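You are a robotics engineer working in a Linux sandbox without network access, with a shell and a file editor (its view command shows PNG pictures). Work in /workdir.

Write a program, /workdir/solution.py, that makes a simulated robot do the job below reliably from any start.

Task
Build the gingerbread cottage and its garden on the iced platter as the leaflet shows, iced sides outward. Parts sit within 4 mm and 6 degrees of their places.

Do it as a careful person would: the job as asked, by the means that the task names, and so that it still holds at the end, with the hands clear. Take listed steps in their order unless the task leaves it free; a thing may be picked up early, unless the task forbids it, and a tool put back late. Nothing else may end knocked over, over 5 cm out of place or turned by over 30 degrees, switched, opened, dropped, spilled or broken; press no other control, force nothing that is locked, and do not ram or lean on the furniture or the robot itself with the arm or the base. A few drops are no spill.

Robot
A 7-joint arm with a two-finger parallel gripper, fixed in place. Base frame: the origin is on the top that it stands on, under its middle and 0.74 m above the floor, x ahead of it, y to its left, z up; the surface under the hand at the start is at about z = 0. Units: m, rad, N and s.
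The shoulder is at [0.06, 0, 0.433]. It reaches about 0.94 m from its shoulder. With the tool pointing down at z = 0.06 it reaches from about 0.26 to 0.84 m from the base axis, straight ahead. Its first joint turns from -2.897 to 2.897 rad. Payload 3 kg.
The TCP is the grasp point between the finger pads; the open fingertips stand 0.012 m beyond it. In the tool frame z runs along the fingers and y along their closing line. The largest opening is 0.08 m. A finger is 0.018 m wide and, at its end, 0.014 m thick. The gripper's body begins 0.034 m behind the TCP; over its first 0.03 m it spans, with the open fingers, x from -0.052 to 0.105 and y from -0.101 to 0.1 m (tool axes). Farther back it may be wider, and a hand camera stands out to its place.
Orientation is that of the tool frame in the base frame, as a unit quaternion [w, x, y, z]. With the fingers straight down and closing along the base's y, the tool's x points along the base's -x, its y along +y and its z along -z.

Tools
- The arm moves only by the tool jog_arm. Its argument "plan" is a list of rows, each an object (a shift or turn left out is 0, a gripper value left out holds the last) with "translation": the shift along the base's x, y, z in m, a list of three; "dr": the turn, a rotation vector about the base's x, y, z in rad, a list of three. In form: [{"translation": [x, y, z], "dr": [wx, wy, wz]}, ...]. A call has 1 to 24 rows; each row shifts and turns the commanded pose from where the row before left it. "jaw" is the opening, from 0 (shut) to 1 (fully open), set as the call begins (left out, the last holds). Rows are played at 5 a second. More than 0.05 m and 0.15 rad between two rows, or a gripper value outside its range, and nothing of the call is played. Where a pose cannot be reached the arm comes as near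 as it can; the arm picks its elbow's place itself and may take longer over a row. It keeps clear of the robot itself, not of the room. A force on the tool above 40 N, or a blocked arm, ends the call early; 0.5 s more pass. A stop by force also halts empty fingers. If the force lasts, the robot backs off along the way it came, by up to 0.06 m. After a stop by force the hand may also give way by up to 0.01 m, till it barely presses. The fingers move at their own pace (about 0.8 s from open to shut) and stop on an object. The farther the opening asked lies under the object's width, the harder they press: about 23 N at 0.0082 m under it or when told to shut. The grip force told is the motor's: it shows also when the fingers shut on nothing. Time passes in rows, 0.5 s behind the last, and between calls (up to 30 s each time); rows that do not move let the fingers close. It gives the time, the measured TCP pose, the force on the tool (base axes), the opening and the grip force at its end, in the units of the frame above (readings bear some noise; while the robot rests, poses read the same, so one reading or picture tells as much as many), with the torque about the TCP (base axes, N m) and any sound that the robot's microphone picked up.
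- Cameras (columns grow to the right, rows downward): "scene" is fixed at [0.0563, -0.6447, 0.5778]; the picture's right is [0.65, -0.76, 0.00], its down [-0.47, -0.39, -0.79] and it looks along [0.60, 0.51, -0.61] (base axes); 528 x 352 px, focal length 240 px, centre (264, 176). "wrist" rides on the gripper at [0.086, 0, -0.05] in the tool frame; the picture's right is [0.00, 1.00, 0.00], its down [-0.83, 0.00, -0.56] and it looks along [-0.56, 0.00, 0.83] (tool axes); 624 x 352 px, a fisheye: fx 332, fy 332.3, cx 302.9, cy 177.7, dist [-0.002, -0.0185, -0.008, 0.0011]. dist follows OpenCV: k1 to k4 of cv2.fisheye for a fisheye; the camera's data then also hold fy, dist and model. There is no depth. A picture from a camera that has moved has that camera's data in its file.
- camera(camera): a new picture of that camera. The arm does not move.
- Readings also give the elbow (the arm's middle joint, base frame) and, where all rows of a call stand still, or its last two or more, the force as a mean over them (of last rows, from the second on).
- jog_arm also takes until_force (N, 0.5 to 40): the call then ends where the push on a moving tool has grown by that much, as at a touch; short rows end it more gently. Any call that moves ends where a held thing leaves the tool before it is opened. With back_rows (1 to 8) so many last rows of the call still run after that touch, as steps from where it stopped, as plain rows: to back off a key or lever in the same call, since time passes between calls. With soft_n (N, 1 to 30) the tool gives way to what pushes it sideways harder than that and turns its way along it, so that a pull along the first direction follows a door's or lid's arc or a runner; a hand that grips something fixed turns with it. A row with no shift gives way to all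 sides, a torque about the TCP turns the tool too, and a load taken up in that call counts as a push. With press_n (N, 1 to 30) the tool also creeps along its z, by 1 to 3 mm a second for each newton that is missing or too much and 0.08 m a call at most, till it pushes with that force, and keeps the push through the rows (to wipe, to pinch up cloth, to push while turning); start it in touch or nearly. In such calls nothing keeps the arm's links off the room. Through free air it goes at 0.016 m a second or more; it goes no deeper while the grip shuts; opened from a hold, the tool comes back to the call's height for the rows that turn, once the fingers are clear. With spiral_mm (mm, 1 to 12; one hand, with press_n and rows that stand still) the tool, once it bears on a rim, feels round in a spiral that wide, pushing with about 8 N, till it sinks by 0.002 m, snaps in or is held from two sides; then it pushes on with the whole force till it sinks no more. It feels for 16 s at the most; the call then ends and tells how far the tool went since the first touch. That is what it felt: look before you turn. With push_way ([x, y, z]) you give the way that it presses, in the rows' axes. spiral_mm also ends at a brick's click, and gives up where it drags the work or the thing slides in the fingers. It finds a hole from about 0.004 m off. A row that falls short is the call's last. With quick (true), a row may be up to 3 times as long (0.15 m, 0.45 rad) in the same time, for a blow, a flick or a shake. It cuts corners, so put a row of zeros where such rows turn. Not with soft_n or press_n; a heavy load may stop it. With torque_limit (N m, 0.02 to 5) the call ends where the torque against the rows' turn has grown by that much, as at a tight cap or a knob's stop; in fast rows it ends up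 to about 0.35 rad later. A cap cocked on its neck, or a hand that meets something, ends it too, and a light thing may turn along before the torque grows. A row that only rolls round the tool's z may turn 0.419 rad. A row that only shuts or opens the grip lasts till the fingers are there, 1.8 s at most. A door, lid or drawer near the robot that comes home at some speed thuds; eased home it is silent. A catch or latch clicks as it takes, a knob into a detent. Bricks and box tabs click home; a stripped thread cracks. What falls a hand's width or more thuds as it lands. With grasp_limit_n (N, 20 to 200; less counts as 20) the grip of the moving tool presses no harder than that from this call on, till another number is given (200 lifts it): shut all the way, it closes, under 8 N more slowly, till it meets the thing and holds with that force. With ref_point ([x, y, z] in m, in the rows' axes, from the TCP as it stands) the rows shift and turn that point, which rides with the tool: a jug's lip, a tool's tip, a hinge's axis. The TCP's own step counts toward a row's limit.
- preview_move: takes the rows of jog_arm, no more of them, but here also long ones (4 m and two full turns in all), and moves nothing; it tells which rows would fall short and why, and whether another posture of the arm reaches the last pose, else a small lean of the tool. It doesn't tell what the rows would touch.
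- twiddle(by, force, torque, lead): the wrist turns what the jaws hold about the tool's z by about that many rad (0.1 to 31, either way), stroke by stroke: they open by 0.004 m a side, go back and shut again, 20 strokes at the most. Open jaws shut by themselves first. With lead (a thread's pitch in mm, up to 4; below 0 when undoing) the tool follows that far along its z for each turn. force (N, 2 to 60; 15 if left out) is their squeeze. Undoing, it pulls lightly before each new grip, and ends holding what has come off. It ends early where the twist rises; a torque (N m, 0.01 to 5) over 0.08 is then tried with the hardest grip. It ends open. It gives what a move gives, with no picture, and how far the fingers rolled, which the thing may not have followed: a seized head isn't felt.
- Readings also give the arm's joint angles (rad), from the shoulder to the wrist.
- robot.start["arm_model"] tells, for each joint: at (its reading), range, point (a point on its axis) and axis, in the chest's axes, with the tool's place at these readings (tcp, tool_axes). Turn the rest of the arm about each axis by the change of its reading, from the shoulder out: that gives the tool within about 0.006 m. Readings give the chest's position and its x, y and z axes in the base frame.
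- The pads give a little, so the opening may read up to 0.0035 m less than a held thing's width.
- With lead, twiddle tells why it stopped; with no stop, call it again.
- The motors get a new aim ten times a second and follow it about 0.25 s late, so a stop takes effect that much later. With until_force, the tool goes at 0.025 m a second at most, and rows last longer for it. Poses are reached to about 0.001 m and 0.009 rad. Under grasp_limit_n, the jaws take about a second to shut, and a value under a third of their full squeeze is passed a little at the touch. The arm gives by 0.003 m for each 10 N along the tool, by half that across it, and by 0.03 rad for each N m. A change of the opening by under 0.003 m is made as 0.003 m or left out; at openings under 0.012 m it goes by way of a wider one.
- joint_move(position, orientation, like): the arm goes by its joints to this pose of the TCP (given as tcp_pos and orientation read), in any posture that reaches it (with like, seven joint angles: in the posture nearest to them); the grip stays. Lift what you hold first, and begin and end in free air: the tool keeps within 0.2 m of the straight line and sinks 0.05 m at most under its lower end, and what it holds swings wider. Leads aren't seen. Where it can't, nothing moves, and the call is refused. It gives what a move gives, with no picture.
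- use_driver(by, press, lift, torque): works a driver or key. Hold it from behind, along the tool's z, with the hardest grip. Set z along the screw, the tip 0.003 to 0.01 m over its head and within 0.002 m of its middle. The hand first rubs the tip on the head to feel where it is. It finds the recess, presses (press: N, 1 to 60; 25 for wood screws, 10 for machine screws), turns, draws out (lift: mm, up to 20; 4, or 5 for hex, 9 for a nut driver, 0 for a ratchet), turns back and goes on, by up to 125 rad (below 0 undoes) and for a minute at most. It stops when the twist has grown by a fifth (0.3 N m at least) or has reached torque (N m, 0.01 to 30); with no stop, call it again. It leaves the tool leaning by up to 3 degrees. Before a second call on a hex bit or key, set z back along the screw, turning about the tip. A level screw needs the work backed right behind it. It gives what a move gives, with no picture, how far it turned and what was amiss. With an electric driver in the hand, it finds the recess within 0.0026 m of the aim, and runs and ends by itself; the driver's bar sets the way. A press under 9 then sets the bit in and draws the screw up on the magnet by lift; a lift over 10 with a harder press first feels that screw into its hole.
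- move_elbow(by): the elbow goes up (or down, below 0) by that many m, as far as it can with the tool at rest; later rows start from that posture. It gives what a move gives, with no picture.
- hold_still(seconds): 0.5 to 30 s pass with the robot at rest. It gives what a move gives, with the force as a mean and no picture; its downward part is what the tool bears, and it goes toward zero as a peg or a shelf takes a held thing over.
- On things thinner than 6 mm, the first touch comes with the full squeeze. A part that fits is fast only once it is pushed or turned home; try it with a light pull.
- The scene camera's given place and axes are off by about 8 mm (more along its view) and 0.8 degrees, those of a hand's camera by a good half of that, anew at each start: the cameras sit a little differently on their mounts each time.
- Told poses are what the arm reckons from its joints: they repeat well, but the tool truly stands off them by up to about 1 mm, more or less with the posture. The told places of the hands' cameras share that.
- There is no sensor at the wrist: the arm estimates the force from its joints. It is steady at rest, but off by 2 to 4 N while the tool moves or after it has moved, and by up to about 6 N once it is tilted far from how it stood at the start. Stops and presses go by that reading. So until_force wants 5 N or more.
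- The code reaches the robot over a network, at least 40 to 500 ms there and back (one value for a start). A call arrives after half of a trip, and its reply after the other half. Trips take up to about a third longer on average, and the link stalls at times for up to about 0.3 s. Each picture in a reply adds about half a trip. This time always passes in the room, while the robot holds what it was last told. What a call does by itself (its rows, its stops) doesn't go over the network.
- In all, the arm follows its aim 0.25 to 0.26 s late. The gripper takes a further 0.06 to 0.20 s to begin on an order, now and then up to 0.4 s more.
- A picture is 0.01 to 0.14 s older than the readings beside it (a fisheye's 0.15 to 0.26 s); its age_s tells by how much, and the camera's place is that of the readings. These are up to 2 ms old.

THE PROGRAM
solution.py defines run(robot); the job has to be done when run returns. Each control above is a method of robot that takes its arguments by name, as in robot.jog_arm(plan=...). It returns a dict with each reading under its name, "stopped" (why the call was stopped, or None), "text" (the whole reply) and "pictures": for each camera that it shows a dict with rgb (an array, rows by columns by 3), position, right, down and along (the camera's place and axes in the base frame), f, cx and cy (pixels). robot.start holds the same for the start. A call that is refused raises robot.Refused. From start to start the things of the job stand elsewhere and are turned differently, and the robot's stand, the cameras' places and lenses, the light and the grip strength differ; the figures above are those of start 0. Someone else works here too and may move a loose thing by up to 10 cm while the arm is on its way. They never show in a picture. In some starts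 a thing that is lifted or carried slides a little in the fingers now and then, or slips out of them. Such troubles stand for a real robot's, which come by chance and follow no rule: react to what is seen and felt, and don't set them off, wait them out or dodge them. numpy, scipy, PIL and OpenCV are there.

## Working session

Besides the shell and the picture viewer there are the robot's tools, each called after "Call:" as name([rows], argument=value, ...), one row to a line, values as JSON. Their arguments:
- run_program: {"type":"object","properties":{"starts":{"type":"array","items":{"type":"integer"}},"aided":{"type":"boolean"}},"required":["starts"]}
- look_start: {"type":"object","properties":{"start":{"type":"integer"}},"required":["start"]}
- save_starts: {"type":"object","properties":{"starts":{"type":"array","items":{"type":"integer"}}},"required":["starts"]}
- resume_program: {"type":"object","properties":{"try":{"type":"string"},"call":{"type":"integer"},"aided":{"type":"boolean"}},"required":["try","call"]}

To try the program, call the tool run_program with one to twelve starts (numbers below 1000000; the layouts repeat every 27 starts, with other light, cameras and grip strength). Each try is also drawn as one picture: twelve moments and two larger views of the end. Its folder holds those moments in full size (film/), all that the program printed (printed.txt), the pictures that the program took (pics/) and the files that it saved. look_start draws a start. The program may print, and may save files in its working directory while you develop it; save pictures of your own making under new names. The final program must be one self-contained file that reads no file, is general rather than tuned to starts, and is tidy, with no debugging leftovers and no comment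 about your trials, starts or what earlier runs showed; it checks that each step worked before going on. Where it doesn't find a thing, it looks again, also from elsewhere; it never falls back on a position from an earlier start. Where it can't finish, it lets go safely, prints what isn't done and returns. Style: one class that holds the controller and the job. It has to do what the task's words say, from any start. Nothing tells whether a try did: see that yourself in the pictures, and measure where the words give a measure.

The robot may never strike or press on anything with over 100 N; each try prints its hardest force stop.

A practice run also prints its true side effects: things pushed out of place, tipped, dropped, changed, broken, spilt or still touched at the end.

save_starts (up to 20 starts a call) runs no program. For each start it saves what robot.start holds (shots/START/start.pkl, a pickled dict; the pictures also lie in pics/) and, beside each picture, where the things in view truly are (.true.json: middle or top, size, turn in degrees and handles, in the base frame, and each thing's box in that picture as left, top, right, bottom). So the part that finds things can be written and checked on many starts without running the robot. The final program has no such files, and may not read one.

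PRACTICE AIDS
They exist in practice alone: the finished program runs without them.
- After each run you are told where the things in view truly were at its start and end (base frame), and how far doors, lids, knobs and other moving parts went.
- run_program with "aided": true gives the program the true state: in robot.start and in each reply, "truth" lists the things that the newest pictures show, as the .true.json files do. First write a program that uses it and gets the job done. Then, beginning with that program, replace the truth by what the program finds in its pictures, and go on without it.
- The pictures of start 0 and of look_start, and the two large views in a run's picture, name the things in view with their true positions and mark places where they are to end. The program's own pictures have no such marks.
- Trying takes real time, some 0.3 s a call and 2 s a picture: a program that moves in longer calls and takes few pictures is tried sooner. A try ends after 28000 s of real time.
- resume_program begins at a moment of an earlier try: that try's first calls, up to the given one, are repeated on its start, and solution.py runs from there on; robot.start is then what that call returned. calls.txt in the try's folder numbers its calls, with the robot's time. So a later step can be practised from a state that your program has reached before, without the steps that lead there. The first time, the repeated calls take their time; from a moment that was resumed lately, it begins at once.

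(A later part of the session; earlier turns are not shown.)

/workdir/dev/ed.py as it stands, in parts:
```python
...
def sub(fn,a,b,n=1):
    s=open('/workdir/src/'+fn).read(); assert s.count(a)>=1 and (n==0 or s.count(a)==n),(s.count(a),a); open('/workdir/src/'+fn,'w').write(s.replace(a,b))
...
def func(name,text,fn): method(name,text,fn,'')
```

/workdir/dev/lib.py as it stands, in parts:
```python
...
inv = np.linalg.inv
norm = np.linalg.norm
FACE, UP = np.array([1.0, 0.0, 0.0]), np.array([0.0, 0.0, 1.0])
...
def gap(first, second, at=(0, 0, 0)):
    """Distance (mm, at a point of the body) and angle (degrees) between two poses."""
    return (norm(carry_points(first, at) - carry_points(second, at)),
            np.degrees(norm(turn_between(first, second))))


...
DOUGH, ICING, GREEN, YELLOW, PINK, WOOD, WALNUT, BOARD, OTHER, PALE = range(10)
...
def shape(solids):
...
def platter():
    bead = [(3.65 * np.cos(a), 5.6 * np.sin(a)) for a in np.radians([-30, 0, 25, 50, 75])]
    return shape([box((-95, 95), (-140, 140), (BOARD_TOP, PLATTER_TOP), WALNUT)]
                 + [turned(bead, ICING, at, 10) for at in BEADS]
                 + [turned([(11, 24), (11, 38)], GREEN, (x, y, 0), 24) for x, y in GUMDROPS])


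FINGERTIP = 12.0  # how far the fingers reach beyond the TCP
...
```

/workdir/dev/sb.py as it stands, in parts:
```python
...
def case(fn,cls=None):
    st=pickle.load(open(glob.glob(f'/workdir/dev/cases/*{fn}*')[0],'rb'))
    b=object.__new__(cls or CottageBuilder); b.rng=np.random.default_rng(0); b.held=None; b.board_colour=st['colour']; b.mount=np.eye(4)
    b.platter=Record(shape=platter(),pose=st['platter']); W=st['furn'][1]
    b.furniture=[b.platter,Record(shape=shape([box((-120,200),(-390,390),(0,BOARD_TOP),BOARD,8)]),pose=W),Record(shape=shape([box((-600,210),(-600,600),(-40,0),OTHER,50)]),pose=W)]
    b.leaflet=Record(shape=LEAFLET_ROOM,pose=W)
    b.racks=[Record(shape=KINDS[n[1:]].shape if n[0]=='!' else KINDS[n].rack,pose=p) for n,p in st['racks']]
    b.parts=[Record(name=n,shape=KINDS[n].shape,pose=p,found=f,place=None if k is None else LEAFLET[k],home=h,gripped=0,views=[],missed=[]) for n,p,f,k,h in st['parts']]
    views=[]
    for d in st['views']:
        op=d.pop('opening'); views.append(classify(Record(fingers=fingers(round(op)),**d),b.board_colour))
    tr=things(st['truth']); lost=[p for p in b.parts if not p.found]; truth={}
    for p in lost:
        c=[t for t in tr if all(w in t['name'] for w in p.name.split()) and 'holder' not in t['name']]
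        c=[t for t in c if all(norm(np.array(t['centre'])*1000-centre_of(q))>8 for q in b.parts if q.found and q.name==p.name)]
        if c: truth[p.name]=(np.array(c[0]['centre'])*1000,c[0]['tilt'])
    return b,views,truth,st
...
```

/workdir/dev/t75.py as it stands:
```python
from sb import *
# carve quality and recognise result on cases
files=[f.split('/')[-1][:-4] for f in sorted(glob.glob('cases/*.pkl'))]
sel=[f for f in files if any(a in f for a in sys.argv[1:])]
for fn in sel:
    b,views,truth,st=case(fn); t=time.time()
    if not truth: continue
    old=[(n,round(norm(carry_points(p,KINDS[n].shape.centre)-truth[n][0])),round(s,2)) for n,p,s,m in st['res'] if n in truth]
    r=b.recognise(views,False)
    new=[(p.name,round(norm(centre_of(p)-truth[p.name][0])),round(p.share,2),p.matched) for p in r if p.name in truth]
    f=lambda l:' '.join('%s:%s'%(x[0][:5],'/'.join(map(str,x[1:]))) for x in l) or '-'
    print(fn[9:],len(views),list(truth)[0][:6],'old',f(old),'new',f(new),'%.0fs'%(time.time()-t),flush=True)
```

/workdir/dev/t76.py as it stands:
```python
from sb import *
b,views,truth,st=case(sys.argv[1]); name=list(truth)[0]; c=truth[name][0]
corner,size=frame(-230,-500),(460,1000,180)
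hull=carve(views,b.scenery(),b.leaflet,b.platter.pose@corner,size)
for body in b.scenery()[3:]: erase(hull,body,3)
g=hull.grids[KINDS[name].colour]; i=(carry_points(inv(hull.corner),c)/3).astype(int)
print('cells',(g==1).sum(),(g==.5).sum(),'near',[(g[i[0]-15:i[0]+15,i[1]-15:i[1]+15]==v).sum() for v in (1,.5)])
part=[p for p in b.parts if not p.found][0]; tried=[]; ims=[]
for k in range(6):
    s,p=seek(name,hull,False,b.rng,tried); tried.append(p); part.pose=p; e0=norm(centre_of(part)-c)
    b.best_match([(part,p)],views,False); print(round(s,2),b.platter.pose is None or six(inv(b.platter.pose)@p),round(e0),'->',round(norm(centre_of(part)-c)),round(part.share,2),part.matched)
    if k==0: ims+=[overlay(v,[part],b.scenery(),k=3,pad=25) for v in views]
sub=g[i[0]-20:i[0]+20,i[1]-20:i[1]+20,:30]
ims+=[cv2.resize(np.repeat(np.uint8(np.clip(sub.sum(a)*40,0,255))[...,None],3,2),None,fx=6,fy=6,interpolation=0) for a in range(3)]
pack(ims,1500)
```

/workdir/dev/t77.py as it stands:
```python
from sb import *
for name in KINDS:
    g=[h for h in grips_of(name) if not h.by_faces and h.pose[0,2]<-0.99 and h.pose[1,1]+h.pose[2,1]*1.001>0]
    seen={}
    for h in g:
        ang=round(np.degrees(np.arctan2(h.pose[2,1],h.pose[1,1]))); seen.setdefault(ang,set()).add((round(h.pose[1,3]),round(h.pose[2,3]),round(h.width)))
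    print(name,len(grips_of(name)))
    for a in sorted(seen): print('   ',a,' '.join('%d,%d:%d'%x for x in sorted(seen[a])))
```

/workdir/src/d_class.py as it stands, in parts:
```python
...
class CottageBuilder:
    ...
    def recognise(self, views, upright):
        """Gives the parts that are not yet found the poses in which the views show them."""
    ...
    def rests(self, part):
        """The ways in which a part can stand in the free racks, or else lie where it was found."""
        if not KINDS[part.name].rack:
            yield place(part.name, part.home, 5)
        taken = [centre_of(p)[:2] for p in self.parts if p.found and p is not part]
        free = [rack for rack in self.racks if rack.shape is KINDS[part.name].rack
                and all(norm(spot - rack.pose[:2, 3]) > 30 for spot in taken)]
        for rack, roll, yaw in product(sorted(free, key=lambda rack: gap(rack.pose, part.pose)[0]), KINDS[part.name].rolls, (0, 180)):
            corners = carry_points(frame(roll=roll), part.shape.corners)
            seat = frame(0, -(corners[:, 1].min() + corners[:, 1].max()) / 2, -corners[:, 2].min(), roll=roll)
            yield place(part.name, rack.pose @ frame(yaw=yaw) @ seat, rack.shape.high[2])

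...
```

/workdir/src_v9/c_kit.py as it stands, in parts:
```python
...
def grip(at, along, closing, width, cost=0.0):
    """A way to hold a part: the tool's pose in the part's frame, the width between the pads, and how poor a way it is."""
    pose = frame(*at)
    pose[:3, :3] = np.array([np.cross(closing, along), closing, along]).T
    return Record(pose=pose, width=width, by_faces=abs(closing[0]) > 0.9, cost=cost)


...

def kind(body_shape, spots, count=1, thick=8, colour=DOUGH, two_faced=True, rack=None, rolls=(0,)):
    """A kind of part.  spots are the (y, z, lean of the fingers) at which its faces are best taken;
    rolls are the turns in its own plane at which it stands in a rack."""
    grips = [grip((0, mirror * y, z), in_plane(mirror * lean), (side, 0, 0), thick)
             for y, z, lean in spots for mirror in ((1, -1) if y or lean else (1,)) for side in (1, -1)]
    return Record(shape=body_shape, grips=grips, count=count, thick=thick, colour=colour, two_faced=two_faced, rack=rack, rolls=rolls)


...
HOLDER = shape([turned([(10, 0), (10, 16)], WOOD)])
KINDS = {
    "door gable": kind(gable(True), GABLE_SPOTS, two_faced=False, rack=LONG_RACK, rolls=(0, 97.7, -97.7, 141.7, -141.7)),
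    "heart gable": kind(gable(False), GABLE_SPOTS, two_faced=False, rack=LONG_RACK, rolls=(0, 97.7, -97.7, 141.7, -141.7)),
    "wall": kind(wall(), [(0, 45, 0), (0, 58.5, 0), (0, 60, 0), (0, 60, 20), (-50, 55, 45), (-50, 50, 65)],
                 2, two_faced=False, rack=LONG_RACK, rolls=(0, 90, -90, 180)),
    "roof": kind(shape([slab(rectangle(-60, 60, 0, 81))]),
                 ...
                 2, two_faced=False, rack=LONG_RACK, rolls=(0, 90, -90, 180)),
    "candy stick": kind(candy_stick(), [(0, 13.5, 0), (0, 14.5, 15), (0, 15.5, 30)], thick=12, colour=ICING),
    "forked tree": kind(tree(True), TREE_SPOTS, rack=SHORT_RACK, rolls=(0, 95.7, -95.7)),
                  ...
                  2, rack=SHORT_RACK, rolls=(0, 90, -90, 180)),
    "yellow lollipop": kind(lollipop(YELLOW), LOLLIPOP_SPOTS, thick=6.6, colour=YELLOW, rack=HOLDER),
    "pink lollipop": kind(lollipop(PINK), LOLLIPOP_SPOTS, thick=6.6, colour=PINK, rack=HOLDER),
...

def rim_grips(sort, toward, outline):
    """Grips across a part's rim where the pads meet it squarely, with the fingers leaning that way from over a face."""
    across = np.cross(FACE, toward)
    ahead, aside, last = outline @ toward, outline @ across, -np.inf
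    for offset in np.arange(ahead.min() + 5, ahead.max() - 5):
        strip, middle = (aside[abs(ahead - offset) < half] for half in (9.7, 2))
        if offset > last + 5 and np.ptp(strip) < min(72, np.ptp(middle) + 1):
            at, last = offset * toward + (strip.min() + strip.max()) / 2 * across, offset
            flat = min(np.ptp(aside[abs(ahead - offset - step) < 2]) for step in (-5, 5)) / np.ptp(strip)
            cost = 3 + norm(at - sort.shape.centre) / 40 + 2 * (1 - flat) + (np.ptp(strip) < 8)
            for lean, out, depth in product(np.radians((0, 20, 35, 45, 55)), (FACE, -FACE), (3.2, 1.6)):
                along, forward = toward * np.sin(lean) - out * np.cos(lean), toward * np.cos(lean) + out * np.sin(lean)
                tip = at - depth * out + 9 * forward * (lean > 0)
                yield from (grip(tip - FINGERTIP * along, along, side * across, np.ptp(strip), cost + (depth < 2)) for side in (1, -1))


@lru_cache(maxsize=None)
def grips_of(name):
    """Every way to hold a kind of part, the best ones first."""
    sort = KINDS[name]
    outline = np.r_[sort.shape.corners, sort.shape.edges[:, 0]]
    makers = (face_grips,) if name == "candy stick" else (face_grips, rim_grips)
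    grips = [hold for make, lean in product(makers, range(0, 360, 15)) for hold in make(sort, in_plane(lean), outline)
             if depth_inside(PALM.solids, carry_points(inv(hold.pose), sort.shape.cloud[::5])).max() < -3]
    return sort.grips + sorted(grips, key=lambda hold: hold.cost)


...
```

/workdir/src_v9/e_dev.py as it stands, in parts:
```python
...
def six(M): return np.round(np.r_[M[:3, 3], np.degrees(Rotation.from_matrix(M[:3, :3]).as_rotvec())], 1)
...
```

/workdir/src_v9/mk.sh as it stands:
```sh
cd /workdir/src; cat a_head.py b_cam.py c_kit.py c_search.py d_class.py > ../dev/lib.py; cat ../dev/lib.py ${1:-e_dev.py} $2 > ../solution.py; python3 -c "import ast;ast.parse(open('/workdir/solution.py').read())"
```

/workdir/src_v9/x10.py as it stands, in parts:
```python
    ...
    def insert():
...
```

```bash
cd /workdir; cat src/x12.py; for r in runs/038*/log.txt runs/039*/log.txt runs/040*/log.txt; do echo == $r; grep -vE "meas|recognise|REVIEW|found" $r | cut -c1-190 | tail -14; done | head -90
```

```text
def run(robot):
    np.set_printoptions(suppress=True, linewidth=200); P = Proxy(robot); b = Dev(P)
    try: trial(P,b)
    except BaseException: P.log(traceback.format_exc())
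    b.follow([shifted(b.tool,60*UP)],8); P.log('end')
def trial(P,b):
    b.find_platter(); b.calibrate(); nominal(b); W=b.platter.pose; roof=b.parts[5]; X,Y=W[:3,0],W[:3,1]
    def say(m): P.log(m, 'tool', b.rel(b.tool)[:3], 'op', round(b.opening,1), 'F', P.last.get('wrist_force'), b.true(roof))
    def refind():
        roof.pose=shifted(roof.pose,min((np.array(t['centre'])*1000-centre_of(roof) for t in P.last['truth'] if 'roof' in t['name']),key=norm))
        b.set_jaws(25); b.inspect(roof)
    def hand(at, closing, lean=np.zeros(3), opening=80):
        opts=[]
        for s in (1,-1):
            z=unit(-UP+lean); c=s*unit(closing-z*(closing@z)); T=frame(*at); T[:3,:3]=np.array([np.cross(c,z),c,z]).T
            if b.reachable(T) and b.room(shifted(T,3*UP),3,opening,roof)>1: opts.append(T)
        return max(opts,key=lambda T:b.posture(T)[1])
    hold,_=b.plan(roof,b.goals(roof,LEAFLET[4])); b.measure(roof,hold); b.pick(roof,hold)
    pose=W@frame(105,-135,12+4)@frame(pitch=25)
    b.travel(shifted(pose,25*UP)@inv(roof.in_hand)); b.follow([pose@inv(roof.in_hand)],3); b.held=None; b.follow([],jaw=.4); b.follow([b.tool@frame(z=-60)],8)
    roof.pose=W@frame(112,-135,16,pitch=90); b.look(); refind(); say('found')
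    def axes():
        return centre_of(roof), roof.pose[:3,1]*np.sign(roof.pose[:3,1]@Y), roof.pose[:3,2]*np.sign(roof.pose[:3,2]@X)
    for force,off,lean in ():
        c,y,z=axes(); at=c+off*z-y*(28 if not lean else 45); at[2]=W[2,3]+12+(13 if not lean else 16)
        T=hand(at,z,y*lean); b.follow([],jaw=1); b.travel(shifted(T,30*UP)); b.follow([shifted(T,10*UP)],4,until_force=10); b.follow([T],1,until_force=force); say(f'wedge {force} {off} {lean}')
        if gap(b.tool,T)[0]<4:
            b.follow([],jaw=0,grasp_limit_n=20); say('closed'); b.follow([shifted(T,25*UP)],3); say('lifted'); b.follow([shifted(T,1*UP)],3,until_force=10); b.follow([],jaw=1)
    for press,mv in ((1.0,-12*Y),(2.5,12*Y)):
        c,y,z=axes(); T=hand(c+UP*(3.7+12),z,opening=20); b.set_jaws(20); b.travel(shifted(T,20*UP)); b.follow([shifted(T,-press*UP)],2,until_force=15); say('pressing')
        b.follow([shifted(T,mv-press*UP)],2,until_force=15); say(f'dragged {(inv(W)[:3,:3]@mv).round(1)}'); b.follow([shifted(b.tool,30*UP)],5)
    refind()
    c,y,z=axes(); edge=carry_points(inv(W),c)[0]+40.5
    T0=hand(b.on_platter(edge+20,-108,12+12+2.3),Y,-X*0.14,25); side=np.sign(T0[:3,0]@-X); tip=frame(9*side,0,12)
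    def tool_at(x,zz,lean=1.0):
        R=twist(np.r_[0,0,0,(1-lean)*np.cross(T0[:3,2],-UP)])@T0; R[:3,3]=0
        return shifted(R,b.on_platter(x,-108,zz)-carry_points(R,tip[:3,3]))
    b.set_jaws(25); b.travel(tool_at(edge+8,45)); b.follow([tool_at(edge+8,15.6)],3,until_force=10); say('beside')
    b.follow([tool_at(95+81-1.5,15.6)],2,until_force=12); say('braced')
    path=[]
    for psi in np.radians(np.arange(5,91,5)):
        L=81-1.5-SPIRAL*min(1,np.degrees(psi)/30)*(1-ramp(np.degrees(psi),40,80))+0.7*ramp(np.degrees(psi),40,80)
        path.append(tool_at(95+7.5*np.sin(psi)+L*np.cos(psi)-3.6*np.sin(psi),12+L*np.sin(psi)+3.6*np.cos(psi),1-ramp(np.degrees(psi),60,90)))
    for k in range(0,18,3):
        ok=b.follow(path[k:k+3],3.6,until_force=18); say(f'psi {5*k+15}')
        if not ok: break
    b.follow([shifted(b.tool,6*UP)],1); b.follow([shifted(b.tool,30*UP)],5); b.follow([]); say('stands?')
    P.log([ (t['name'],t['centre'],t['yaw']) for t in P.last['truth'] if 'platter' in t['name']], six(W))
SPIRAL=2.0
== runs/038_start0/log.txt
[21 38] cal 5 [ 6.4 -0.6 -2.6 -0.2 -0.1 -0.2] [519.4 234.9  -0.    0.   -0.    0.1] [78. 83. 65.] [-0.9 -0.5 -0.5]
[21 38] plan roof grip [ 0.  0. 58.] [ 0.  0. -1.] [1. 0. 0.] goal [ -25.  -105.8   86.8  -35.2  -35.2  -84.9] 0.9
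[37 76] laid tool [ 134.8 -164.2  118.7] op 32.6 sq 0.0 F [0.0, -1.7, -0.3] true [  80. -285.   53.] y90.0 t0
[37 76] LOST roof
[85 176] at corner tool [ 177.5 -153.    25.1] op 79.6 sq 0.3 F [1.3, -0.9, 2.1] true [ 136. -175.   22.] y-179.0 t81
[86 180] closed tool [ 177.3 -149.    25.5] op 0.0 sq 5.5 F [2.4, 5.0, 0.9] true [ 109. -192.   16.] y-180.0 t90
[88 185] left tool [ 176.9 -155.9   64. ] op 79.6 sq 0.1 F [-0.2, -1.5, -0.7] true [ 107. -190.   16.] y180.0 t90
[100 211] at corner tool [ 185.2 -165.4   24.6] op 79.9 sq 0.1 F [1.2, -1.8, 0.5] true [ 107. -190.   16.] y180.0 t90
[101 214] closed tool [ 185.7 -162.    25.8] op 0.0 sq 18.3 F [1.2, 5.5, 0.6] true [ 109. -192.   16.] y171.0 t90
[103 219] left tool [ 184.9 -167.9   64.5] op 79.6 sq 0.1 F [1.1, -1.4, -1.0] true [ 108. -192.   16.] y172.0 t90
[119 250] at corner tool [ 181.1 -169.8   24.8] op 79.9 sq 0.0 F [0.7, -2.0, 1.3] true [ 108. -192.   16.] y172.0 t90
[120 254] closed tool [ 182.3 -165.5   25.2] op 0.0 sq 8.6 F [1.3, 7.7, 0.3] true [ 108. -193.   16.] y168.0 t90
[122 260] left tool [ 180.1 -174.6   64.7] op 79.7 sq 0.1 F [0.9, -2.4, -0.4] true [ 104. -193.   16.] y170.0 t90
[137 288] STOP jog_arm stopped in row 6: the force on the tool passed its limit at 40 N (the readings are from after the stop); the commanded pose is now [-0.2, -1.2, 3.6] []
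== runs/038_start22/log.txt
[21 40] cal 5 [ 0.3 -1.1  0.3  0.1  0.1  0. ] [470.2 233.4  -0.   -0.   -0.   -0.1] [67. 74. 60.] [-0.4 -0.6 -0.2]
[21 40] plan roof grip [ 0.  0. 58.] [ 0.  0. -1.] [1. 0. 0.] goal [ -25.  -105.8   86.8  -35.2  -35.2  -84.9] 1.0
[37 79] laid tool [ 136.4 -163.5  118.4] op 31.4 sq 0.0 F [-0.1, 0.3, 0.4] true [  80. -283.   53.] y90.0 t0
[37 79] LOST roof
[85 180] at corner tool [ 177.1 -153.5   25.6] op 79.9 sq 0.1 F [1.2, 0.2, 1.5] true [ 135. -173.   22.] y180.0 t81
[86 184] closed tool [ 177.4 -149.8   26. ] op 0.0 sq 16.0 F [0.3, 2.6, -0.6] true [ 108. -190.   16.] y-180.0 t90
[88 188] left tool [ 177.  -154.4   64.7] op 79.5 sq 0.1 F [0.3, 0.3, 0.4] true [ 103. -188.   16.] y-179.0 t90
[104 220] at corner tool [ 182.9 -162.8   24.8] op 79.5 sq 0.1 F [0.6, 0.5, 0.5] true [ 103. -188.   16.] y-179.0 t90
[105 224] closed tool [ 183.6 -158.3   25.6] op 0.0 sq 14.6 F [0.8, 7.9, 0.9] true [ 107. -187.   16.] y171.0 t90
[107 229] left tool [ 181.4 -168.7   64.1] op 79.9 sq 0.0 F [0.7, 0.3, -1.1] true [ 105. -187.   16.] y172.0 t90
[123 261] at corner tool [ 178.  -170.7   25. ] op 79.9 sq 0.1 F [0.5, -0.3, -0.4] true [ 105. -187.   16.] y172.0 t90
[124 265] closed tool [ 179.9 -164.5   25.7] op 0.0 sq 15.1 F [1.1, 4.0, -0.7] true [ 105. -190.   16.] y169.0 t90
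[126 270] left tool [ 178.  -171.4   64.8] op 79.9 sq 0.0 F [0.3, 0.7, 0.3] true [ 102. -190.   16.] y170.0 t90
[141 301] STOP jog_arm stopped in row 6: the force on the tool passed its limit at 45 N (the readings are from after the stop); the commanded pose is now [0.4, 0.2, 0.6] []
== runs/038_start9/log.txt
[300 558] STOP jog_arm stopped in row 7: the force on the tool changed by as much as was asked; the commanded pose now lies on the row's line, as far alo [-0.7, 0.1, 6.1] []
[300 558] wedge 12 0 tool [  82.3 -188.7   45.7] op 79.9 sq 0.0 F [-0.7, 0.1, 6.1] true [  77. -193.   16.] y177.0 t90
[301 559] left tool [  78.1 -190.2   52.3] op 79.9 sq 0.1 F [0.4, 0.5, -1.2] true [  77. -193.   16.] y177.0 t90
[305 566] STOP jog_arm stopped in row 9: the force on the tool passed its limit at 74 N (the readings are from after the stop); the commanded pose is now [-2.7, -0.3, 3.4] []
[305 566] wedge 25 0 tool [  78.3 -189.7   41.5] op 79.9 sq 0.0 F [-2.7, -0.3, 3.4] true [  77. -193.   16.] y177.0 t90
[306 567] left tool [  79.  -189.6   54.3] op 79.9 sq 0.1 F [1.3, 0.4, -0.9] true [  77. -193.   16.] y177.0 t90
[309 572] STOP jog_arm stopped in row 6: the force on the tool passed its limit at 55 N (the readings are from after the stop); the commanded pose is now [-0.6, 1.2, 1.5] []
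[310 575] STOP jog_arm stopped in row 13: the force on the tool changed by as much as was asked; the commanded pose now lies on the row's line, as far al [-0.4, 0.9, 3.4] []
[310 575] wedge 25 0.5 tool [  79.8 -189.7   44.3] op 79.9 sq 0.1 F [-0.4, 0.9, 3.4] true [  77. -193.   16.] y177.0 t90
[311 576] left tool [  79.3 -188.6   53.9] op 79.9 sq 0.1 F [0.4, 1.1, -1.6] true [  77. -193.   16.] y177.0 t90
[315 583] STOP jog_arm stopped in row 10: the force on the tool passed its limit at 41 N (the readings are from after the stop); the commanded pose is no [0.8, 0.2, 0.0] []
[315 583] wedge 25 -0.5 tool [  79.2 -189.5   42.4] op 79.9 sq 0.1 F [0.8, 0.2, 0.0] true [  77. -193.   16.] y177.0 t90
[316 584] left tool [  79.4 -190.4   53.8] op 79.9 sq 0.1 F [0.0, 0.6, -1.0] true [  77. -193.   16.] y177.0 t90
[316 584] end
== runs/039_start22/log.txt
[53 107] left tool [ 154.3 -163.    62.6] op 79.9 F [-0.1, 0.3, 0.4] true [ 154. -132.   16.] y89.0 t90
[57 115] wedge 22 0 0 tool [ 155.2 -162.6   32. ] op 79.9 F [-3.4, 0.6, 17.0] true [ 155. -132.   16.] y89.0 t90
[58 117] left tool [ 153.4 -162.5   54.9] op 79.9 F [-0.8, -0.9, 0.1] true [ 153. -132.   16.] y89.0 t90
[58 117] Traceback (most recent call last):
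  File "solution.py", line 1504, in run
    try: trial(P,b)
         ~~~~~^^^^^
  File "solution.py", line 1527, in trial
    T=hand(at,z,y*lean); b.follow([],jaw=1); b.travel(shifted(T,30*UP)); b.follow([shifted(T,10*UP)],4,until_force=10); b.follow([T],1,until_force=force); say(f'wedge {force} {off} {lean}')
  File "solution.py", line 1518, in hand
    return max(opts,key=lambda T:b.posture(T)[1])
ValueError: max() iterable argument is empty

[59 120] end
== runs/039_start9/log.txt
[53 92] left tool [ 153.6 -162.    60.3] op 79.9 F [1.1, 0.7, -2.3] true [ 152. -136.   16.] y91.0 t90
[57 99] wedge 22 0 0 tool [ 153.8 -162.4   30.6] op 79.9 F [-3.0, 0.6, 11.2] true [ 152. -136.   16.] y91.0 t90
[58 101] left tool [ 153.  -162.3   55. ] op 79.9 F [0.3, -0.4, -2.4] true [ 152. -136.   16.] y91.0 t90
[58 101] Traceback (most recent call last):
  File "solution.py", line 1504, in run
    try: trial(P,b)
         ~~~~~^^^^^
  File "solution.py", line 1527, in trial
    T=hand(at,z,y*lean); b.follow([],jaw=1); b.travel(shifted(T,30*UP)); b.follow([shifted(T,10*UP)],4,until_force=10); b.follow([T],1,until_force=force); say(f'wedge {force} {off} {lean}')
  File "solution.py", line 1518, in hand
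    return max(opts,key=lambda T:b.posture(T)[1])
ValueError: max() iterable argument is empty

[59 103] end
== runs/040_start22/log.txt
[52 105] dragged [  0. -12.   0.] tool [ 156.2 -143.9   32.5] op 19.2 F [-0.4, 5.9, 7.7] true [ 156. -141.   16.] y90.0 t90
[55 112] pressing tool [ 156.1 -135.3   32.8] op 18.9 F [-1.3, -2.1, 9.6] true [ 155. -144.   16.] y89.0 t90
[56 115] dragged [-0. 12. -0.] tool [ 157.  -128.    32.5] op 19.2 F [0.5, -10.2, 14.7] true [ 155. -137.   16.] y90.0 t90
[70 143] beside tool [ 212.8 -108.1   26.6] op 24.4 F [0.0, 0.7, 0.0] true [ 153. -133.   16.] y90.0 t90
[71 147] braced tool [ 185.6 -108.1   27.2] op 24.4 F [1.5, -0.7, 0.0] true [ 135. -133.   16.] y90.0 t90
[72 149] psi 15 tool [ 182.1 -108.2   46.7] op 24.4 F [0.1, -0.2, -0.6] true [ 135. -133.   16.] y90.0 t90
[73 151] psi 30 tool [ 174.4 -108.    64.7] op 24.4 F [-0.6, -0.2, 0.4] true [ 135. -133.   16.] y90.0 t90
[74 153] psi 45 tool [ 163.4 -108.3   80.5] op 24.4 F [-0.4, -0.1, -0.6] true [ 135. -133.   16.] y90.0 t90
[75 156] psi 60 tool [ 148.3 -107.6   93.1] op 24.4 F [0.1, 0.0, 0.1] true [ 135. -133.   16.] y90.0 t90
[76 158] psi 75 tool [ 129.9 -108.8  101.6] op 24.4 F [0.8, 0.3, -1.1] true [ 135. -133.   16.] y90.0 t90
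[77 161] psi 90 tool [ 107.7 -108.1  104.2] op 24.4 F [0.4, -0.2, -0.1] true [ 135. -133.   16.] y90.0 t90
[80 167] stands? tool [ 107.8 -107.9  140.7] op 24.4 F [0.0, -0.3, 0.1] true [ 135. -133.   16.] y90.0 t90
[80 167] [('iced platter', [0.469, 0.235, 0.025], 90.0)] [470.3 233.5  -0.   -0.   -0.   -0.1]
[81 170] end
```

```bash
cd /workdir/dev; cat > /tmp/e.py <<'E'
import sys; sys.path.insert(0,'/workdir/dev')
from ed import *
func('rim_grips','''
def rim_grips(sort, toward, outline):
    """Grips across a part's rim where the pads meet it squarely, with the fingers leaning that way from over a face."""
    across = np.cross(FACE, toward)
    ahead, aside = outline @ toward, outline @ across
    offsets = np.arange(ahead.min() + 5, ahead.max() - 5)

    def span(offset, half):
        return np.ptp(aside[abs(ahead - offset) < half])

    runs, count = ndimage.label([20 < span(offset, 9.7) < min(sort.span, span(offset, 2) + 1) for offset in offsets])
    for run in (offsets[runs == k + 1] for k in range(count)):
        for offset in run[len(run) // 2 % 5::5]:
            strip = aside[abs(ahead - offset) < 9.7]
            at = offset * toward + (strip.min() + strip.max()) / 2 * across
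            flat = min(span(offset - 5, 2), span(offset + 5, 2)) / np.ptp(strip)
            cost = 3 + norm(at - sort.shape.centre) / 40 + 4 * (1 - flat)
            for lean, out, depth in product(np.radians((0, 20, 35, 45, 55)), (FACE, -FACE), (3.2, 1.6)):
                along, forward = toward * np.sin(lean) - out * np.cos(lean), toward * np.cos(lean) + out * np.sin(lean)
                tip = at - depth * out + 9 * forward * (lean > 0)
                yield from (grip(tip - FINGERTIP * along, along, side * across, np.ptp(strip), cost + (depth < 2)) for side in (1, -1))
''','c_kit.py')
sub('c_kit.py','''def kind(body_shape, spots, count=1, thick=8, colour=DOUGH, two_faced=True, rack=None, rolls=(0,)):
    """A kind of part.  spots are the (y, z, lean of the fingers) at which its faces are best taken;
    rolls are the turns in its own plane at which it stands in a rack."""''','''def kind(body_shape, spots, count=1, thick=8, span=72, colour=DOUGH, two_faced=True, rack=None, rolls=(0,)):
    """A kind of part.  spots are the (y, z, lean of the fingers) at which its faces are best taken;
    span is the widest grip across its rim; rolls are the turns in its own plane at which it stands in a rack."""''')
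sub('c_kit.py','count=count, thick=thick, colour=colour, two_faced=two_faced, rack=rack, rolls=rolls)','count=count, thick=thick, span=span, colour=colour,\n                  two_faced=two_faced, rack=rack, rolls=rolls)')
sub('c_kit.py','LOLLIPOP_SPOTS, thick=6.6,','LOLLIPOP_SPOTS, thick=6.6, span=30,',2)
sub('c_kit.py','thick=12, colour=ICING','thick=12, span=0, colour=ICING')
sub('c_kit.py','''    makers = (face_grips,) if name == "candy stick" else (face_grips, rim_grips)
    grips = [hold for make, lean in product(makers, range''','''    grips = [hold for make, lean in product((face_grips, rim_grips), range''')
sub('d_class.py','''        for rack, roll, yaw in product(sorted(free, key=lambda rack: gap(rack.pose, part.pose)[0]), KINDS[part.name].rolls, (0, 180)):''',
'''        yaws = range(0, 360, 30 if KINDS[part.name].rack is HOLDER else 180)
        for rack, roll, yaw in product(sorted(free, key=lambda rack: gap(rack.pose, part.pose)[0]), KINDS[part.name].rolls, yaws):''')
E
python3 /tmp/e.py; sh ../src/mk.sh; OMP_NUM_THREADS=1 python3 t77.py | cut -c1-160 | head -48;  ls cases | cut -c1-12 | uniq -c; cat t69.py
```

```text
door gable 928
    0 0,83:71 0,84:71
    90 -64,33:67 -62,33:67 62,33:67 64,33:67
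heart gable 997
    0 0,83:71 0,84:71
    90 -64,33:67 -62,33:67 62,33:67 64,33:67
wall 2006
    90 -52,33:66 -47,33:66 -42,33:66 -35,33:66 -30,33:66 -25,33:66 -20,33:66 -15,33:66 -10,33:66 -5,33:66 0,33:66 5,33:66 10,33:66 15,33:66 20,33:66 25,33:66 30
roof 920
candy stick 332
forked tree 1836
    -30 -3,56:56 -2,56:56 0,60:56 2,64:56 3,64:56
    -15 -1,55:56 -1,56:56 0,5:45 0,60:56 1,65:56
    0 0,8:44 0,9:44 0,55:56 0,60:56 0,65:56
    15 -1,65:56 0,5:45 0,60:56 1,55:56 1,56:56
    30 -3,64:56 -2,64:56 0,60:56 2,56:56 3,56:56
    45 -1,61:56
    135 1,61:56
arched tree 1836
    -30 -3,56:56 -2,56:56 0,60:56 2,64:56 3,64:56
    -15 -1,55:56 -1,56:56 0,5:45 0,60:56 1,65:56
    0 0,9:44 0,55:56 0,60:56 0,65:56
    15 -1,65:56 0,5:45 0,60:56 1,55:56 1,56:56
    30 -3,64:56 -2,64:56 0,60:56 2,56:56 3,56:56
    45 -1,61:56
    135 1,61:56
fence 1792
    -30 1,16:67 1,17:67
    0 0,8:60 0,12:60 0,13:60 0,18:60 0,22:60 0,23:60 0,28:60
    30 -2,18:67 -1,16:67
    45 -12,20:54
    60 -19,19:45
    75 -26,19:39
    90 -23,19:38 -22,19:38 -8,19:38 -7,19:38 7,19:38 8,19:38 22,19:38 22,19:39
    105 26,19:39
    120 19,19:45
    135 12,20:54
yellow lollipop 1018
    -30 -2,51:25 0,55:25 0,56:25 2,59:25
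    -15 -1,51:25 0,55:25 0,56:25 1,59:25
    0 0,55:26
    15 -1,59:25 0,55:25 0,56:25 1,51:25
    30 -2,59:25 0,55:25 0,56:25 2,51:25
    45 -1,56:26
    135 1,56:26
pink lollipop 1018
    -30 -2,51:25 0,55:25 0,56:25 2,59:25
    -15 -1,51:25 0,55:25 0,56:25 1,59:25
     46 041_start216
     13 041_start218
     37 041_start223
     26 041_start238
import sys
from rp import *
C=load('037_start204'); b=rebuild(C); del C; W=b.platter.pose; L0=b.leaflet.pose.copy()
D=pickle.load(open('drops_1.pkl','rb'))+pickle.load(open('drops_2.pkl','rb'))
for n in map(int,sys.argv[1].split(',')):
    k,M,share,sp=D[n]; nominal(b,k); p=b.parts[k]; p.pose=W@M; b.opening=20; b.held=None
    if 'stick' in p.name: p.pose=rolled_upright(p)
    G=[h for h in grips_of(p.name) if (p.pose@h.pose)[2,2]<-.3]; res=Counter(); obs=b.obstacles(p)
    names={id(o):getattr(o,'name','')+('' if o in b.parts else '-rack') for o in obs}; names.update({id(b.platter):'platter',id(b.furniture[1]):'board',id(b.furniture[2]):'table',id(b.leaflet):'leaflet'})
    for o in b.parts: names[id(o)]=o.name+('*' if o.place else '')
    for h in G:
        T=p.pose@h.pose; blk=set()
        for back in (0,15,30,45):
            mv=[Record(shape=fingers(round(min(80,h.width+9))),pose=T@frame(z=-back)),Record(shape=PALM,pose=T@frame(z=-back))]
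            for o in obs:
                if id(o) in blk: continue
                c=clearance(mv,[o],2)
                if c<=(-.5 if back==0 else .5):
                    if o is b.leaflet and c>-16: blk.add('leaf16')
                    else: blk.add(id(o))
            if blk&{id(x) for x in b.furniture+b.racks}: break
        else:
            if len(blk)<3: res['+'.join(sorted(names.get(x,'leaf16') for x in blk))]+=1
    print(n,p.name,len(G),dict(res.most_common(5)),flush=True)
```

```bash
cd /workdir/dev; pkill -f "for r in" ; for i in 1 2 3 4 5 6 7 8 9 10 11 12 13 14 15 16; do pkill -f dump.py; sleep 0.7; done; ps aux | grep dump.py | grep -v grep | wc -l; ls -la cases | awk '$5<100000' | head -5; (OMP_NUM_THREADS=1 python3 t75.py 216_0 216_1020 216_1050 216_1082 216_1098 218_ 238_ 223_01 223_02 223_03 223_04 223_05 > c1.txt 2>&1 &); OMP_NUM_THREADS=1 timeout 560 python3 cover.py 037_start204 11,12 30
```

```text
0
total 584584
drwxr-xr-x 2 agent agent   12288 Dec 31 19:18 .
drwxr-xr-x 3 agent agent    4096 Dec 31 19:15 ..
11 yellow lollipop fail 10 {'X0': 9, 'rG': 3, 'rBrG': 9, 'rBrRfG': 4, 'off': 1, 'X+': 1, 'rRfG': 1, 'fRfG': 2} 99
12 pink lollipop fail 8 {'X0': 8, 'rBrRfG': 9, 'fG': 3, 'rRfG': 7, 'rBrG': 3} 152
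FAILS 480X0 484X0 487X0 489X+ 491X0 496X0 498X0 503X0 505X0 507X0 240X0 247X0 249X0 252X0 253X0 255X0 256X0 259X0
```

```bash
cd /workdir/dev; OMP_NUM_THREADS=1 timeout 560 python3 t69.py 480,484,487,491,496,498,503,505,507,240,247,249,252,253,255,256,259; cat t67.py | head -30
```

```text
480 yellow lollipop 428 {'arched tree*+forked tree*': 4}
484 yellow lollipop 428 {}
487 yellow lollipop 428 {}
491 yellow lollipop 428 {}
496 yellow lollipop 428 {}
498 yellow lollipop 478 {'pink lollipop': 5}
503 yellow lollipop 428 {'pink lollipop': 5}
505 yellow lollipop 428 {'pink lollipop': 5}
507 yellow lollipop 430 {}
240 pink lollipop 428 {}
247 pink lollipop 428 {}
249 pink lollipop 412 {'arched tree*+forked tree*': 6}
252 pink lollipop 428 {}
253 pink lollipop 478 {'arched tree*+forked tree*': 4}
255 pink lollipop 428 {}
256 pink lollipop 428 {'arched tree*+forked tree*': 2}
259 pink lollipop 366 {'': 4}
# draw the cases without a grip
import sys
from rp import *
C=load('037_start204'); b=rebuild(C); v0=b.cal[0]; del C; W=b.platter.pose
D=pickle.load(open('drops_1.pkl','rb'))+pickle.load(open('drops_2.pkl','rb')); ims=[]
COL=np.array([(170,100,40),(240,240,240),(60,160,60),(240,220,60),(240,120,170),(200,170,120),(70,45,30),(120,150,120),(150,150,160),(240,240,240)],float)
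for n in map(int,sys.argv[1].split(',')):
    k,M,share,sp=D[n]; nominal(b,k); p=b.parts[k]; p.pose=W@M; c=centre_of(p); b.opening=20
    eye=c+np.array([90,-60,260.]); al=unit(c-eye); ri=unit(np.cross(al,[-1,0,0])); dn=np.cross(al,ri)
    g=np.stack(np.meshgrid(np.linspace(-.45,.45,200),np.linspace(-.45,.45,200)),-1).reshape(-1,2)
    rays=unit(al+g[:,:1]*ri+g[:,1:]*dn); bodies=b.obstacles(); d,o,col=cast(eye,rays,bodies); d=np.minimum(d,900).reshape(200,200)
    im=COL[col].reshape(200,200,3); im[(o==[i for i,x in enumerate(bodies) if x is p][0]).reshape(200,200)]=(255,60,60)
    e=np.abs(cv2.Laplacian(d,cv2.CV_64F)); im*=np.clip(1-e/2,.3,1)[...,None]
    im=np.ascontiguousarray(im.astype(np.uint8)); cv2.putText(im,f'{n}',(2,14),0,.5,(0,0,255),2); ims.append(im)
    room=sum(b.has_room(p,p.pose@h.pose,h.width+9) for h in grips_of(p.name))
    print(n,p.name,carry_points(M,p.shape.centre).round(),'tilt',round(np.degrees(np.arccos(abs(M[2,0])))),'room',room)
pack(ims,1640)
```

```bash
cd /workdir/dev; OMP_NUM_THREADS=1 timeout 560 python3 t67.py 480,484,487,491,496,498,503,505,507,240,247,249,252,253,255,256
```

```text
480 yellow lollipop [ 7. 55. 27.] tilt 0 room 0
484 yellow lollipop [ 37. 252.  15.] tilt 0 room 0
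487 yellow lollipop [ 48. 195.  15.] tilt 1 room 0
491 yellow lollipop [ 25. 161.  15.] tilt 0 room 0
496 yellow lollipop [ 26. 149.  15.] tilt 1 room 0
498 yellow lollipop [ 44. 298.  18.] tilt 26 room 0
503 yellow lollipop [ 41. 280.  15.] tilt 1 room 0
505 yellow lollipop [ 42. 272.  15.] tilt 0 room 0
507 yellow lollipop [-11. 315.  20.] tilt 50 room 0
240 pink lollipop [ 54. 264.  15.] tilt 0 room 0
247 pink lollipop [102. 266.  15.] tilt 1 room 0
249 pink lollipop [ 28. 105.  36.] tilt 19 room 0
252 pink lollipop [ 35. 240.  15.] tilt 0 room 0
253 pink lollipop [ 31. 193.  18.] tilt 25 room 0
255 pink lollipop [ 57. 283.  15.] tilt 0 room 0
256 pink lollipop [16. 82. 27.] tilt 0 room 0
```

View /workdir/v.png

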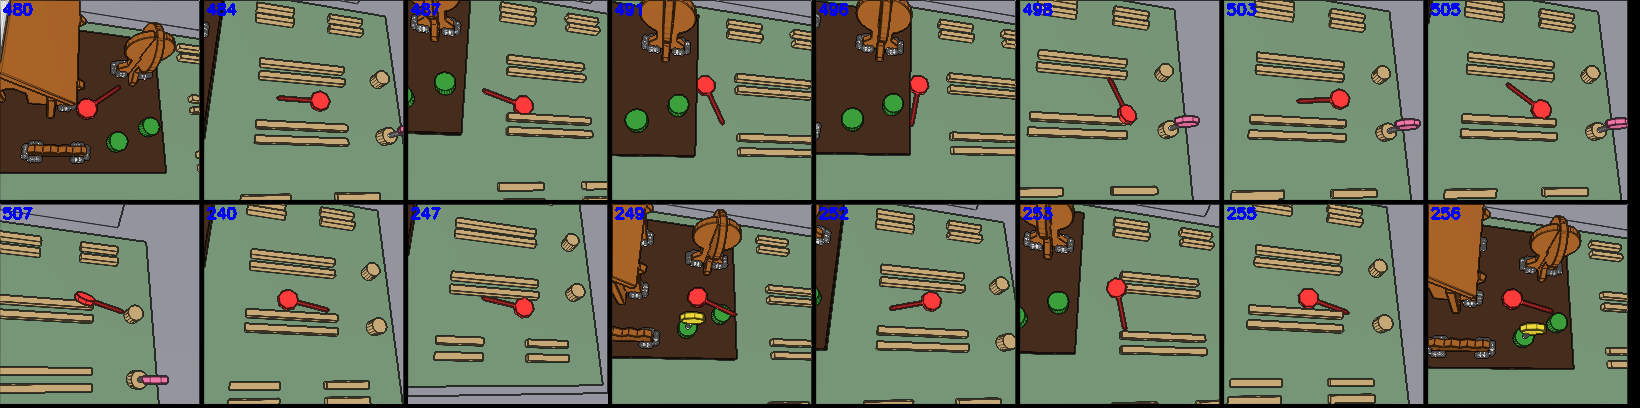

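```bash
cd /workdir/dev; cat c1.txt | awk '{print}' | sed 's/041_start//' | cut -c1-100 | head -90
```

```text
216_0061 5 door g old - new door :1/0.71/1347 7s
216_0090 5 door g old - new door :1/0.71/1238 8s
216_0107 5 door g old - new - 8s
216_0123 5 door g old door :1/0.66 new door :1/0.66/792 7s
216_0136 10 door g old door :1/0.68 new door :1/0.68/2106 10s
216_0196 5 heart  old heart:1/0.79 new heart:1/0.79/1141 7s
216_0209 10 heart  old heart:1/0.8 new heart:1/0.8/2272 12s
216_0283 5 wall old wall:1/0.87 new wall:1/0.87/834 8s
216_0296 10 wall old wall:1/0.86 new wall:1/0.86/1640 12s
216_0356 5 wall old wall:1/0.89 new wall:1/0.89/972 7s
216_0369 10 wall old wall:1/0.89 new wall:1/0.89/1901 11s
216_0437 5 wall old wall:1/0.85 new wall:1/0.85/949 7s
216_0451 10 wall old wall:1/0.84 new wall:1/0.84/1769 10s
216_0543 5 roof old roof:1/0.77 new roof:1/0.77/492 7s
216_0557 10 roof old - new roof:1/0.82/1121 11s
216_0573 5 roof old roof:2/0.76 new roof:2/0.76/375 8s
216_0586 10 roof old roof:1/0.82 new roof:1/0.82/996 10s
216_0665 5 roof old roof:0/0.81 new - 6s
216_0680 10 roof old roof:1/0.86 new roof:1/0.86/1131 10s
216_0759 5 roof old - new roof:1/0.72/507 6s
216_0775 5 roof old - new roof:0/0.65/328 6s
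216_0791 5 roof old - new roof:1/0.86/441 6s
216_0806 5 roof old - new roof:1/0.91/447 6s
216_0823 5 roof old - new - 5s
216_0859 5 forked old forke:0/0.78 new forke:0/0.78/777 8s
216_0875 10 forked old forke:0/0.77 new forke:0/0.77/1535 11s
216_0905 5 forked old forke:1/0.8 new forke:1/0.8/805 7s
216_0918 10 forked old forke:1/0.8 new forke:1/0.8/1616 10s
216_0947 5 fence old fence:1/0.73 new fence:1/0.72/561 6s
216_0963 10 fence old fence:1/0.71 new fence:1/0.71/1080 9s
216_1020 5 fence old fence:1/0.77 new fence:1/0.76/625 5s
216_1050 5 fence old fence:7/0.77 new - 5s
216_1082 5 fence old fence:1/0.8 new - 6s
216_1098 10 fence old - new fence:8/0.74/932 9s
218_0078 5 door g old door :2/0.74 new door :2/0.74/844 4s
218_0093 10 door g old door :2/0.74 new door :2/0.74/1654 8s
218_0149 5 heart  old heart:1/0.85 new heart:1/0.85/1161 6s
218_0162 10 heart  old - new heart:1/0.83/2268 11s
218_0178 5 heart  old - new heart:1/0.89/825 7s
218_0192 5 heart  old heart:1/0.89 new heart:1/0.89/1145 7s
218_0204 10 heart  old heart:1/0.86 new heart:1/0.86/2307 11s
218_0273 5 wall old wall:1/0.83 new wall:1/0.83/1180 8s
218_0289 10 wall old wall:1/0.83 new wall:1/0.83/2373 12s
218_0386 5 wall old wall:27/0.52 new wall:1/0.82/1152 8s
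218_0400 10 wall old wall:25/0.47 new wall:1/0.81/2282 11s
218_0622 5 candy  old candy:0/0.9 new - 6s
218_0636 10 candy  old - new candy:0/0.89/993 9s
218_0652 5 candy  old candy:1/0.91 new candy:1/0.91/501 6s
218_0666 10 candy  old candy:1/0.93 new candy:1/0.93/1028 10s
218_0730 5 forked old forke:1/0.8 new forke:1/0.8/789 6s
223_0103 5 door g old door :1/0.74 new door :1/0.74/1532 7s
```

```bash
cd /workdir/dev; sed -i 's/^pack(ims,1500)/pack(ims,1500,fn=sys.argv[2] if len(sys.argv)>2 else "\/workdir\/v.png")/' t76.py; for c in 216_0665 216_1082 218_0622 216_1050; do echo $c; OMP_NUM_THREADS=1 python3 t76.py $c /tmp/$c.png; done
```

```text
216_0665
cells 9205 1222 near [np.int64(7341), np.int64(1190)]
0.84 [-105.1 -103.8   64.9 -109.1   71.2  -98.3] 9 -> 0 0.81 516
0.83 [ -33.2 -126.6   47.4   26.4  -77.3  -56.4] 8 -> 0 0.8 513
0.74 [ -32.5 -139.3   42.6    8.9  -89.2  -55.5] 18 -> 0 0.8 515
0.74 [ -40.8 -128.3   35.9   12.6  -62.1  -61.2] 8 -> 7 0.28 155
0.74 [ -62.  -145.8   28.3  -28.9  -43.8  -88.1] 8 -> 7 0.17 123
0.76 [-102.3 -118.1   49.1   43.1   81.8   32.9] 19 -> 18 0.33 141
216_1082
cells 5055 43 near [np.int64(687), np.int64(0)]
0.89 [ -60.4 -110.8   51.1   74.4 -132.4   27. ] 345 -> 344 0.2 123
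0.89 [ 125.6  167.7   47.1 -176.1    2.3  -15.6] 4 -> 8 0.77 353
0.81 [124.6 161.4  42.9   1.3 162.5  31.5] 6 -> 9 0.64 251
0.82 [ -57.1 -128.7   39.3  -90.6   18.4   64. ] 339 -> 339 0.14 67
0.85 [128.  169.9  23.3  11.5  -3.5  -0. ] 11 -> 1 0.79 382
0.81 [ -57.8 -115.5   52.8  154.6   82.4  -38.9] 344 -> 344 0.18 108
218_0622
cells 1876 402 near [np.int64(724), np.int64(262)]
0.95 [ 38.6  94.4  29.2 -61.5 -50.3 -86.7] 1 -> 0 0.88 464
0.95 [ 40.3 104.2  36.7 108.8  87.6 -49.7] 3 -> 0 0.86 470
0.94 [ 39.9 105.8  32.7  81.7  66.6 -74.7] 2 -> 0 0.88 463
0.93 [ 38.5  94.8  28.9 -60.3  76.4  61.4] 2 -> 0 0.85 473
0.95 [ 37.5  95.2  28.9 -31.1  38.2  73.2] 3 -> 0 0.86 474
0.92 [ 38.7  99.8  23.3 -14.6  17.1  78.7] 3 -> 0 0.86 470
216_1050
cells 817 36 near [np.int64(535), np.int64(36)]
0.87 [125.9 168.5  47.9   0.7 173.4  -0. ] 3 -> 7 0.74 497
0.87 [ 130.8  169.    15.6   15.6    1.3 -177.5] 4 -> 2 0.78 386
0.79 [127.5 163.5  20.2 -16.   -1.5   0.1] 8 -> 2 0.74 372
0.79 [124.3 171.6  45.7 162.2   2.8  21.5] 4 -> 7 0.74 512
0.79 [131.7 173.8  20.3  18.8 -14.2   1.4] 7 -> 1 0.63 343
0.75 [127.1 172.4  15.   15.4   4.8   2. ] 3 -> 2 0.71 366
```

```bash
cd /workdir/dev; cat > t78.py <<'E'
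from sb import *
for fn in sys.argv[1:]:
    class B(CottageBuilder):
        def best_match(s,c,v,u):
            p=super().best_match(c,v,u); print('  bm',p.name,six(inv(s.platter.pose)@p.pose),round(p.share,2),p.matched); return p
        def confirm(s,f,v,u):
            r=super().confirm(f,v,u); print('  conf',[(p.name,round(p.share,2),p.matched) for p in f],len(r)); return r
    b,views,truth,st=case(fn,B); print(fn,[p.name for p in b.parts if not p.found],truth); b.recognise(views,False)
E
OMP_NUM_THREADS=1 python3 t78.py 216_0665 218_0622 216_1050 216_1082; tail -n +52 c1.txt | cut -c1-100
```

```text
216_0665 ['roof'] {'roof': (array([451., 123.,  63.]), 80)}
  bm roof [-107.5 -102.9   70.4 -107.2   62.9  -99.1] 0.81 41
  conf [] 0
218_0622 ['candy stick'] {'candy stick': (array([559., 285.,  30.]), 90)}
  bm candy stick [ 37.8  94.4  28.  -61.3 -50.  -87.3] 0.88 45
  conf [] 0
216_1050 ['fence'] {'fence': (array([647., 402.,  31.]), 0)}
  bm fence [126.5 167.7  43.1 179.    0.2   1.8] 0.74 18
  conf [] 0
216_1082 ['fence'] {'fence': (array([647., 402.,  31.]), 0)}
  bm fence [127.9 168.1  12.2   2.   -2.5  -1.1] 0.79 53
  conf [] 0
223_0119 10 door g old door :1/0.76 new door :1/0.76/3159 11s
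223_0147 5 door g old door :1/0.76 new door :1/0.76/1583 7s
223_0163 10 door g old door :1/0.76 new door :1/0.76/3165 11s
223_0226 5 heart  old heart:0/0.84 new heart:0/0.84/1193 6s
223_0240 10 heart  old heart:0/0.83 new heart:0/0.83/2401 9s
223_0310 5 wall old wall:1/0.86 new wall:1/0.86/895 6s
223_0325 10 wall old wall:1/0.86 new wall:1/0.86/1799 10s
223_0417 5 wall old - new wall:3/0.7/947 6s
```

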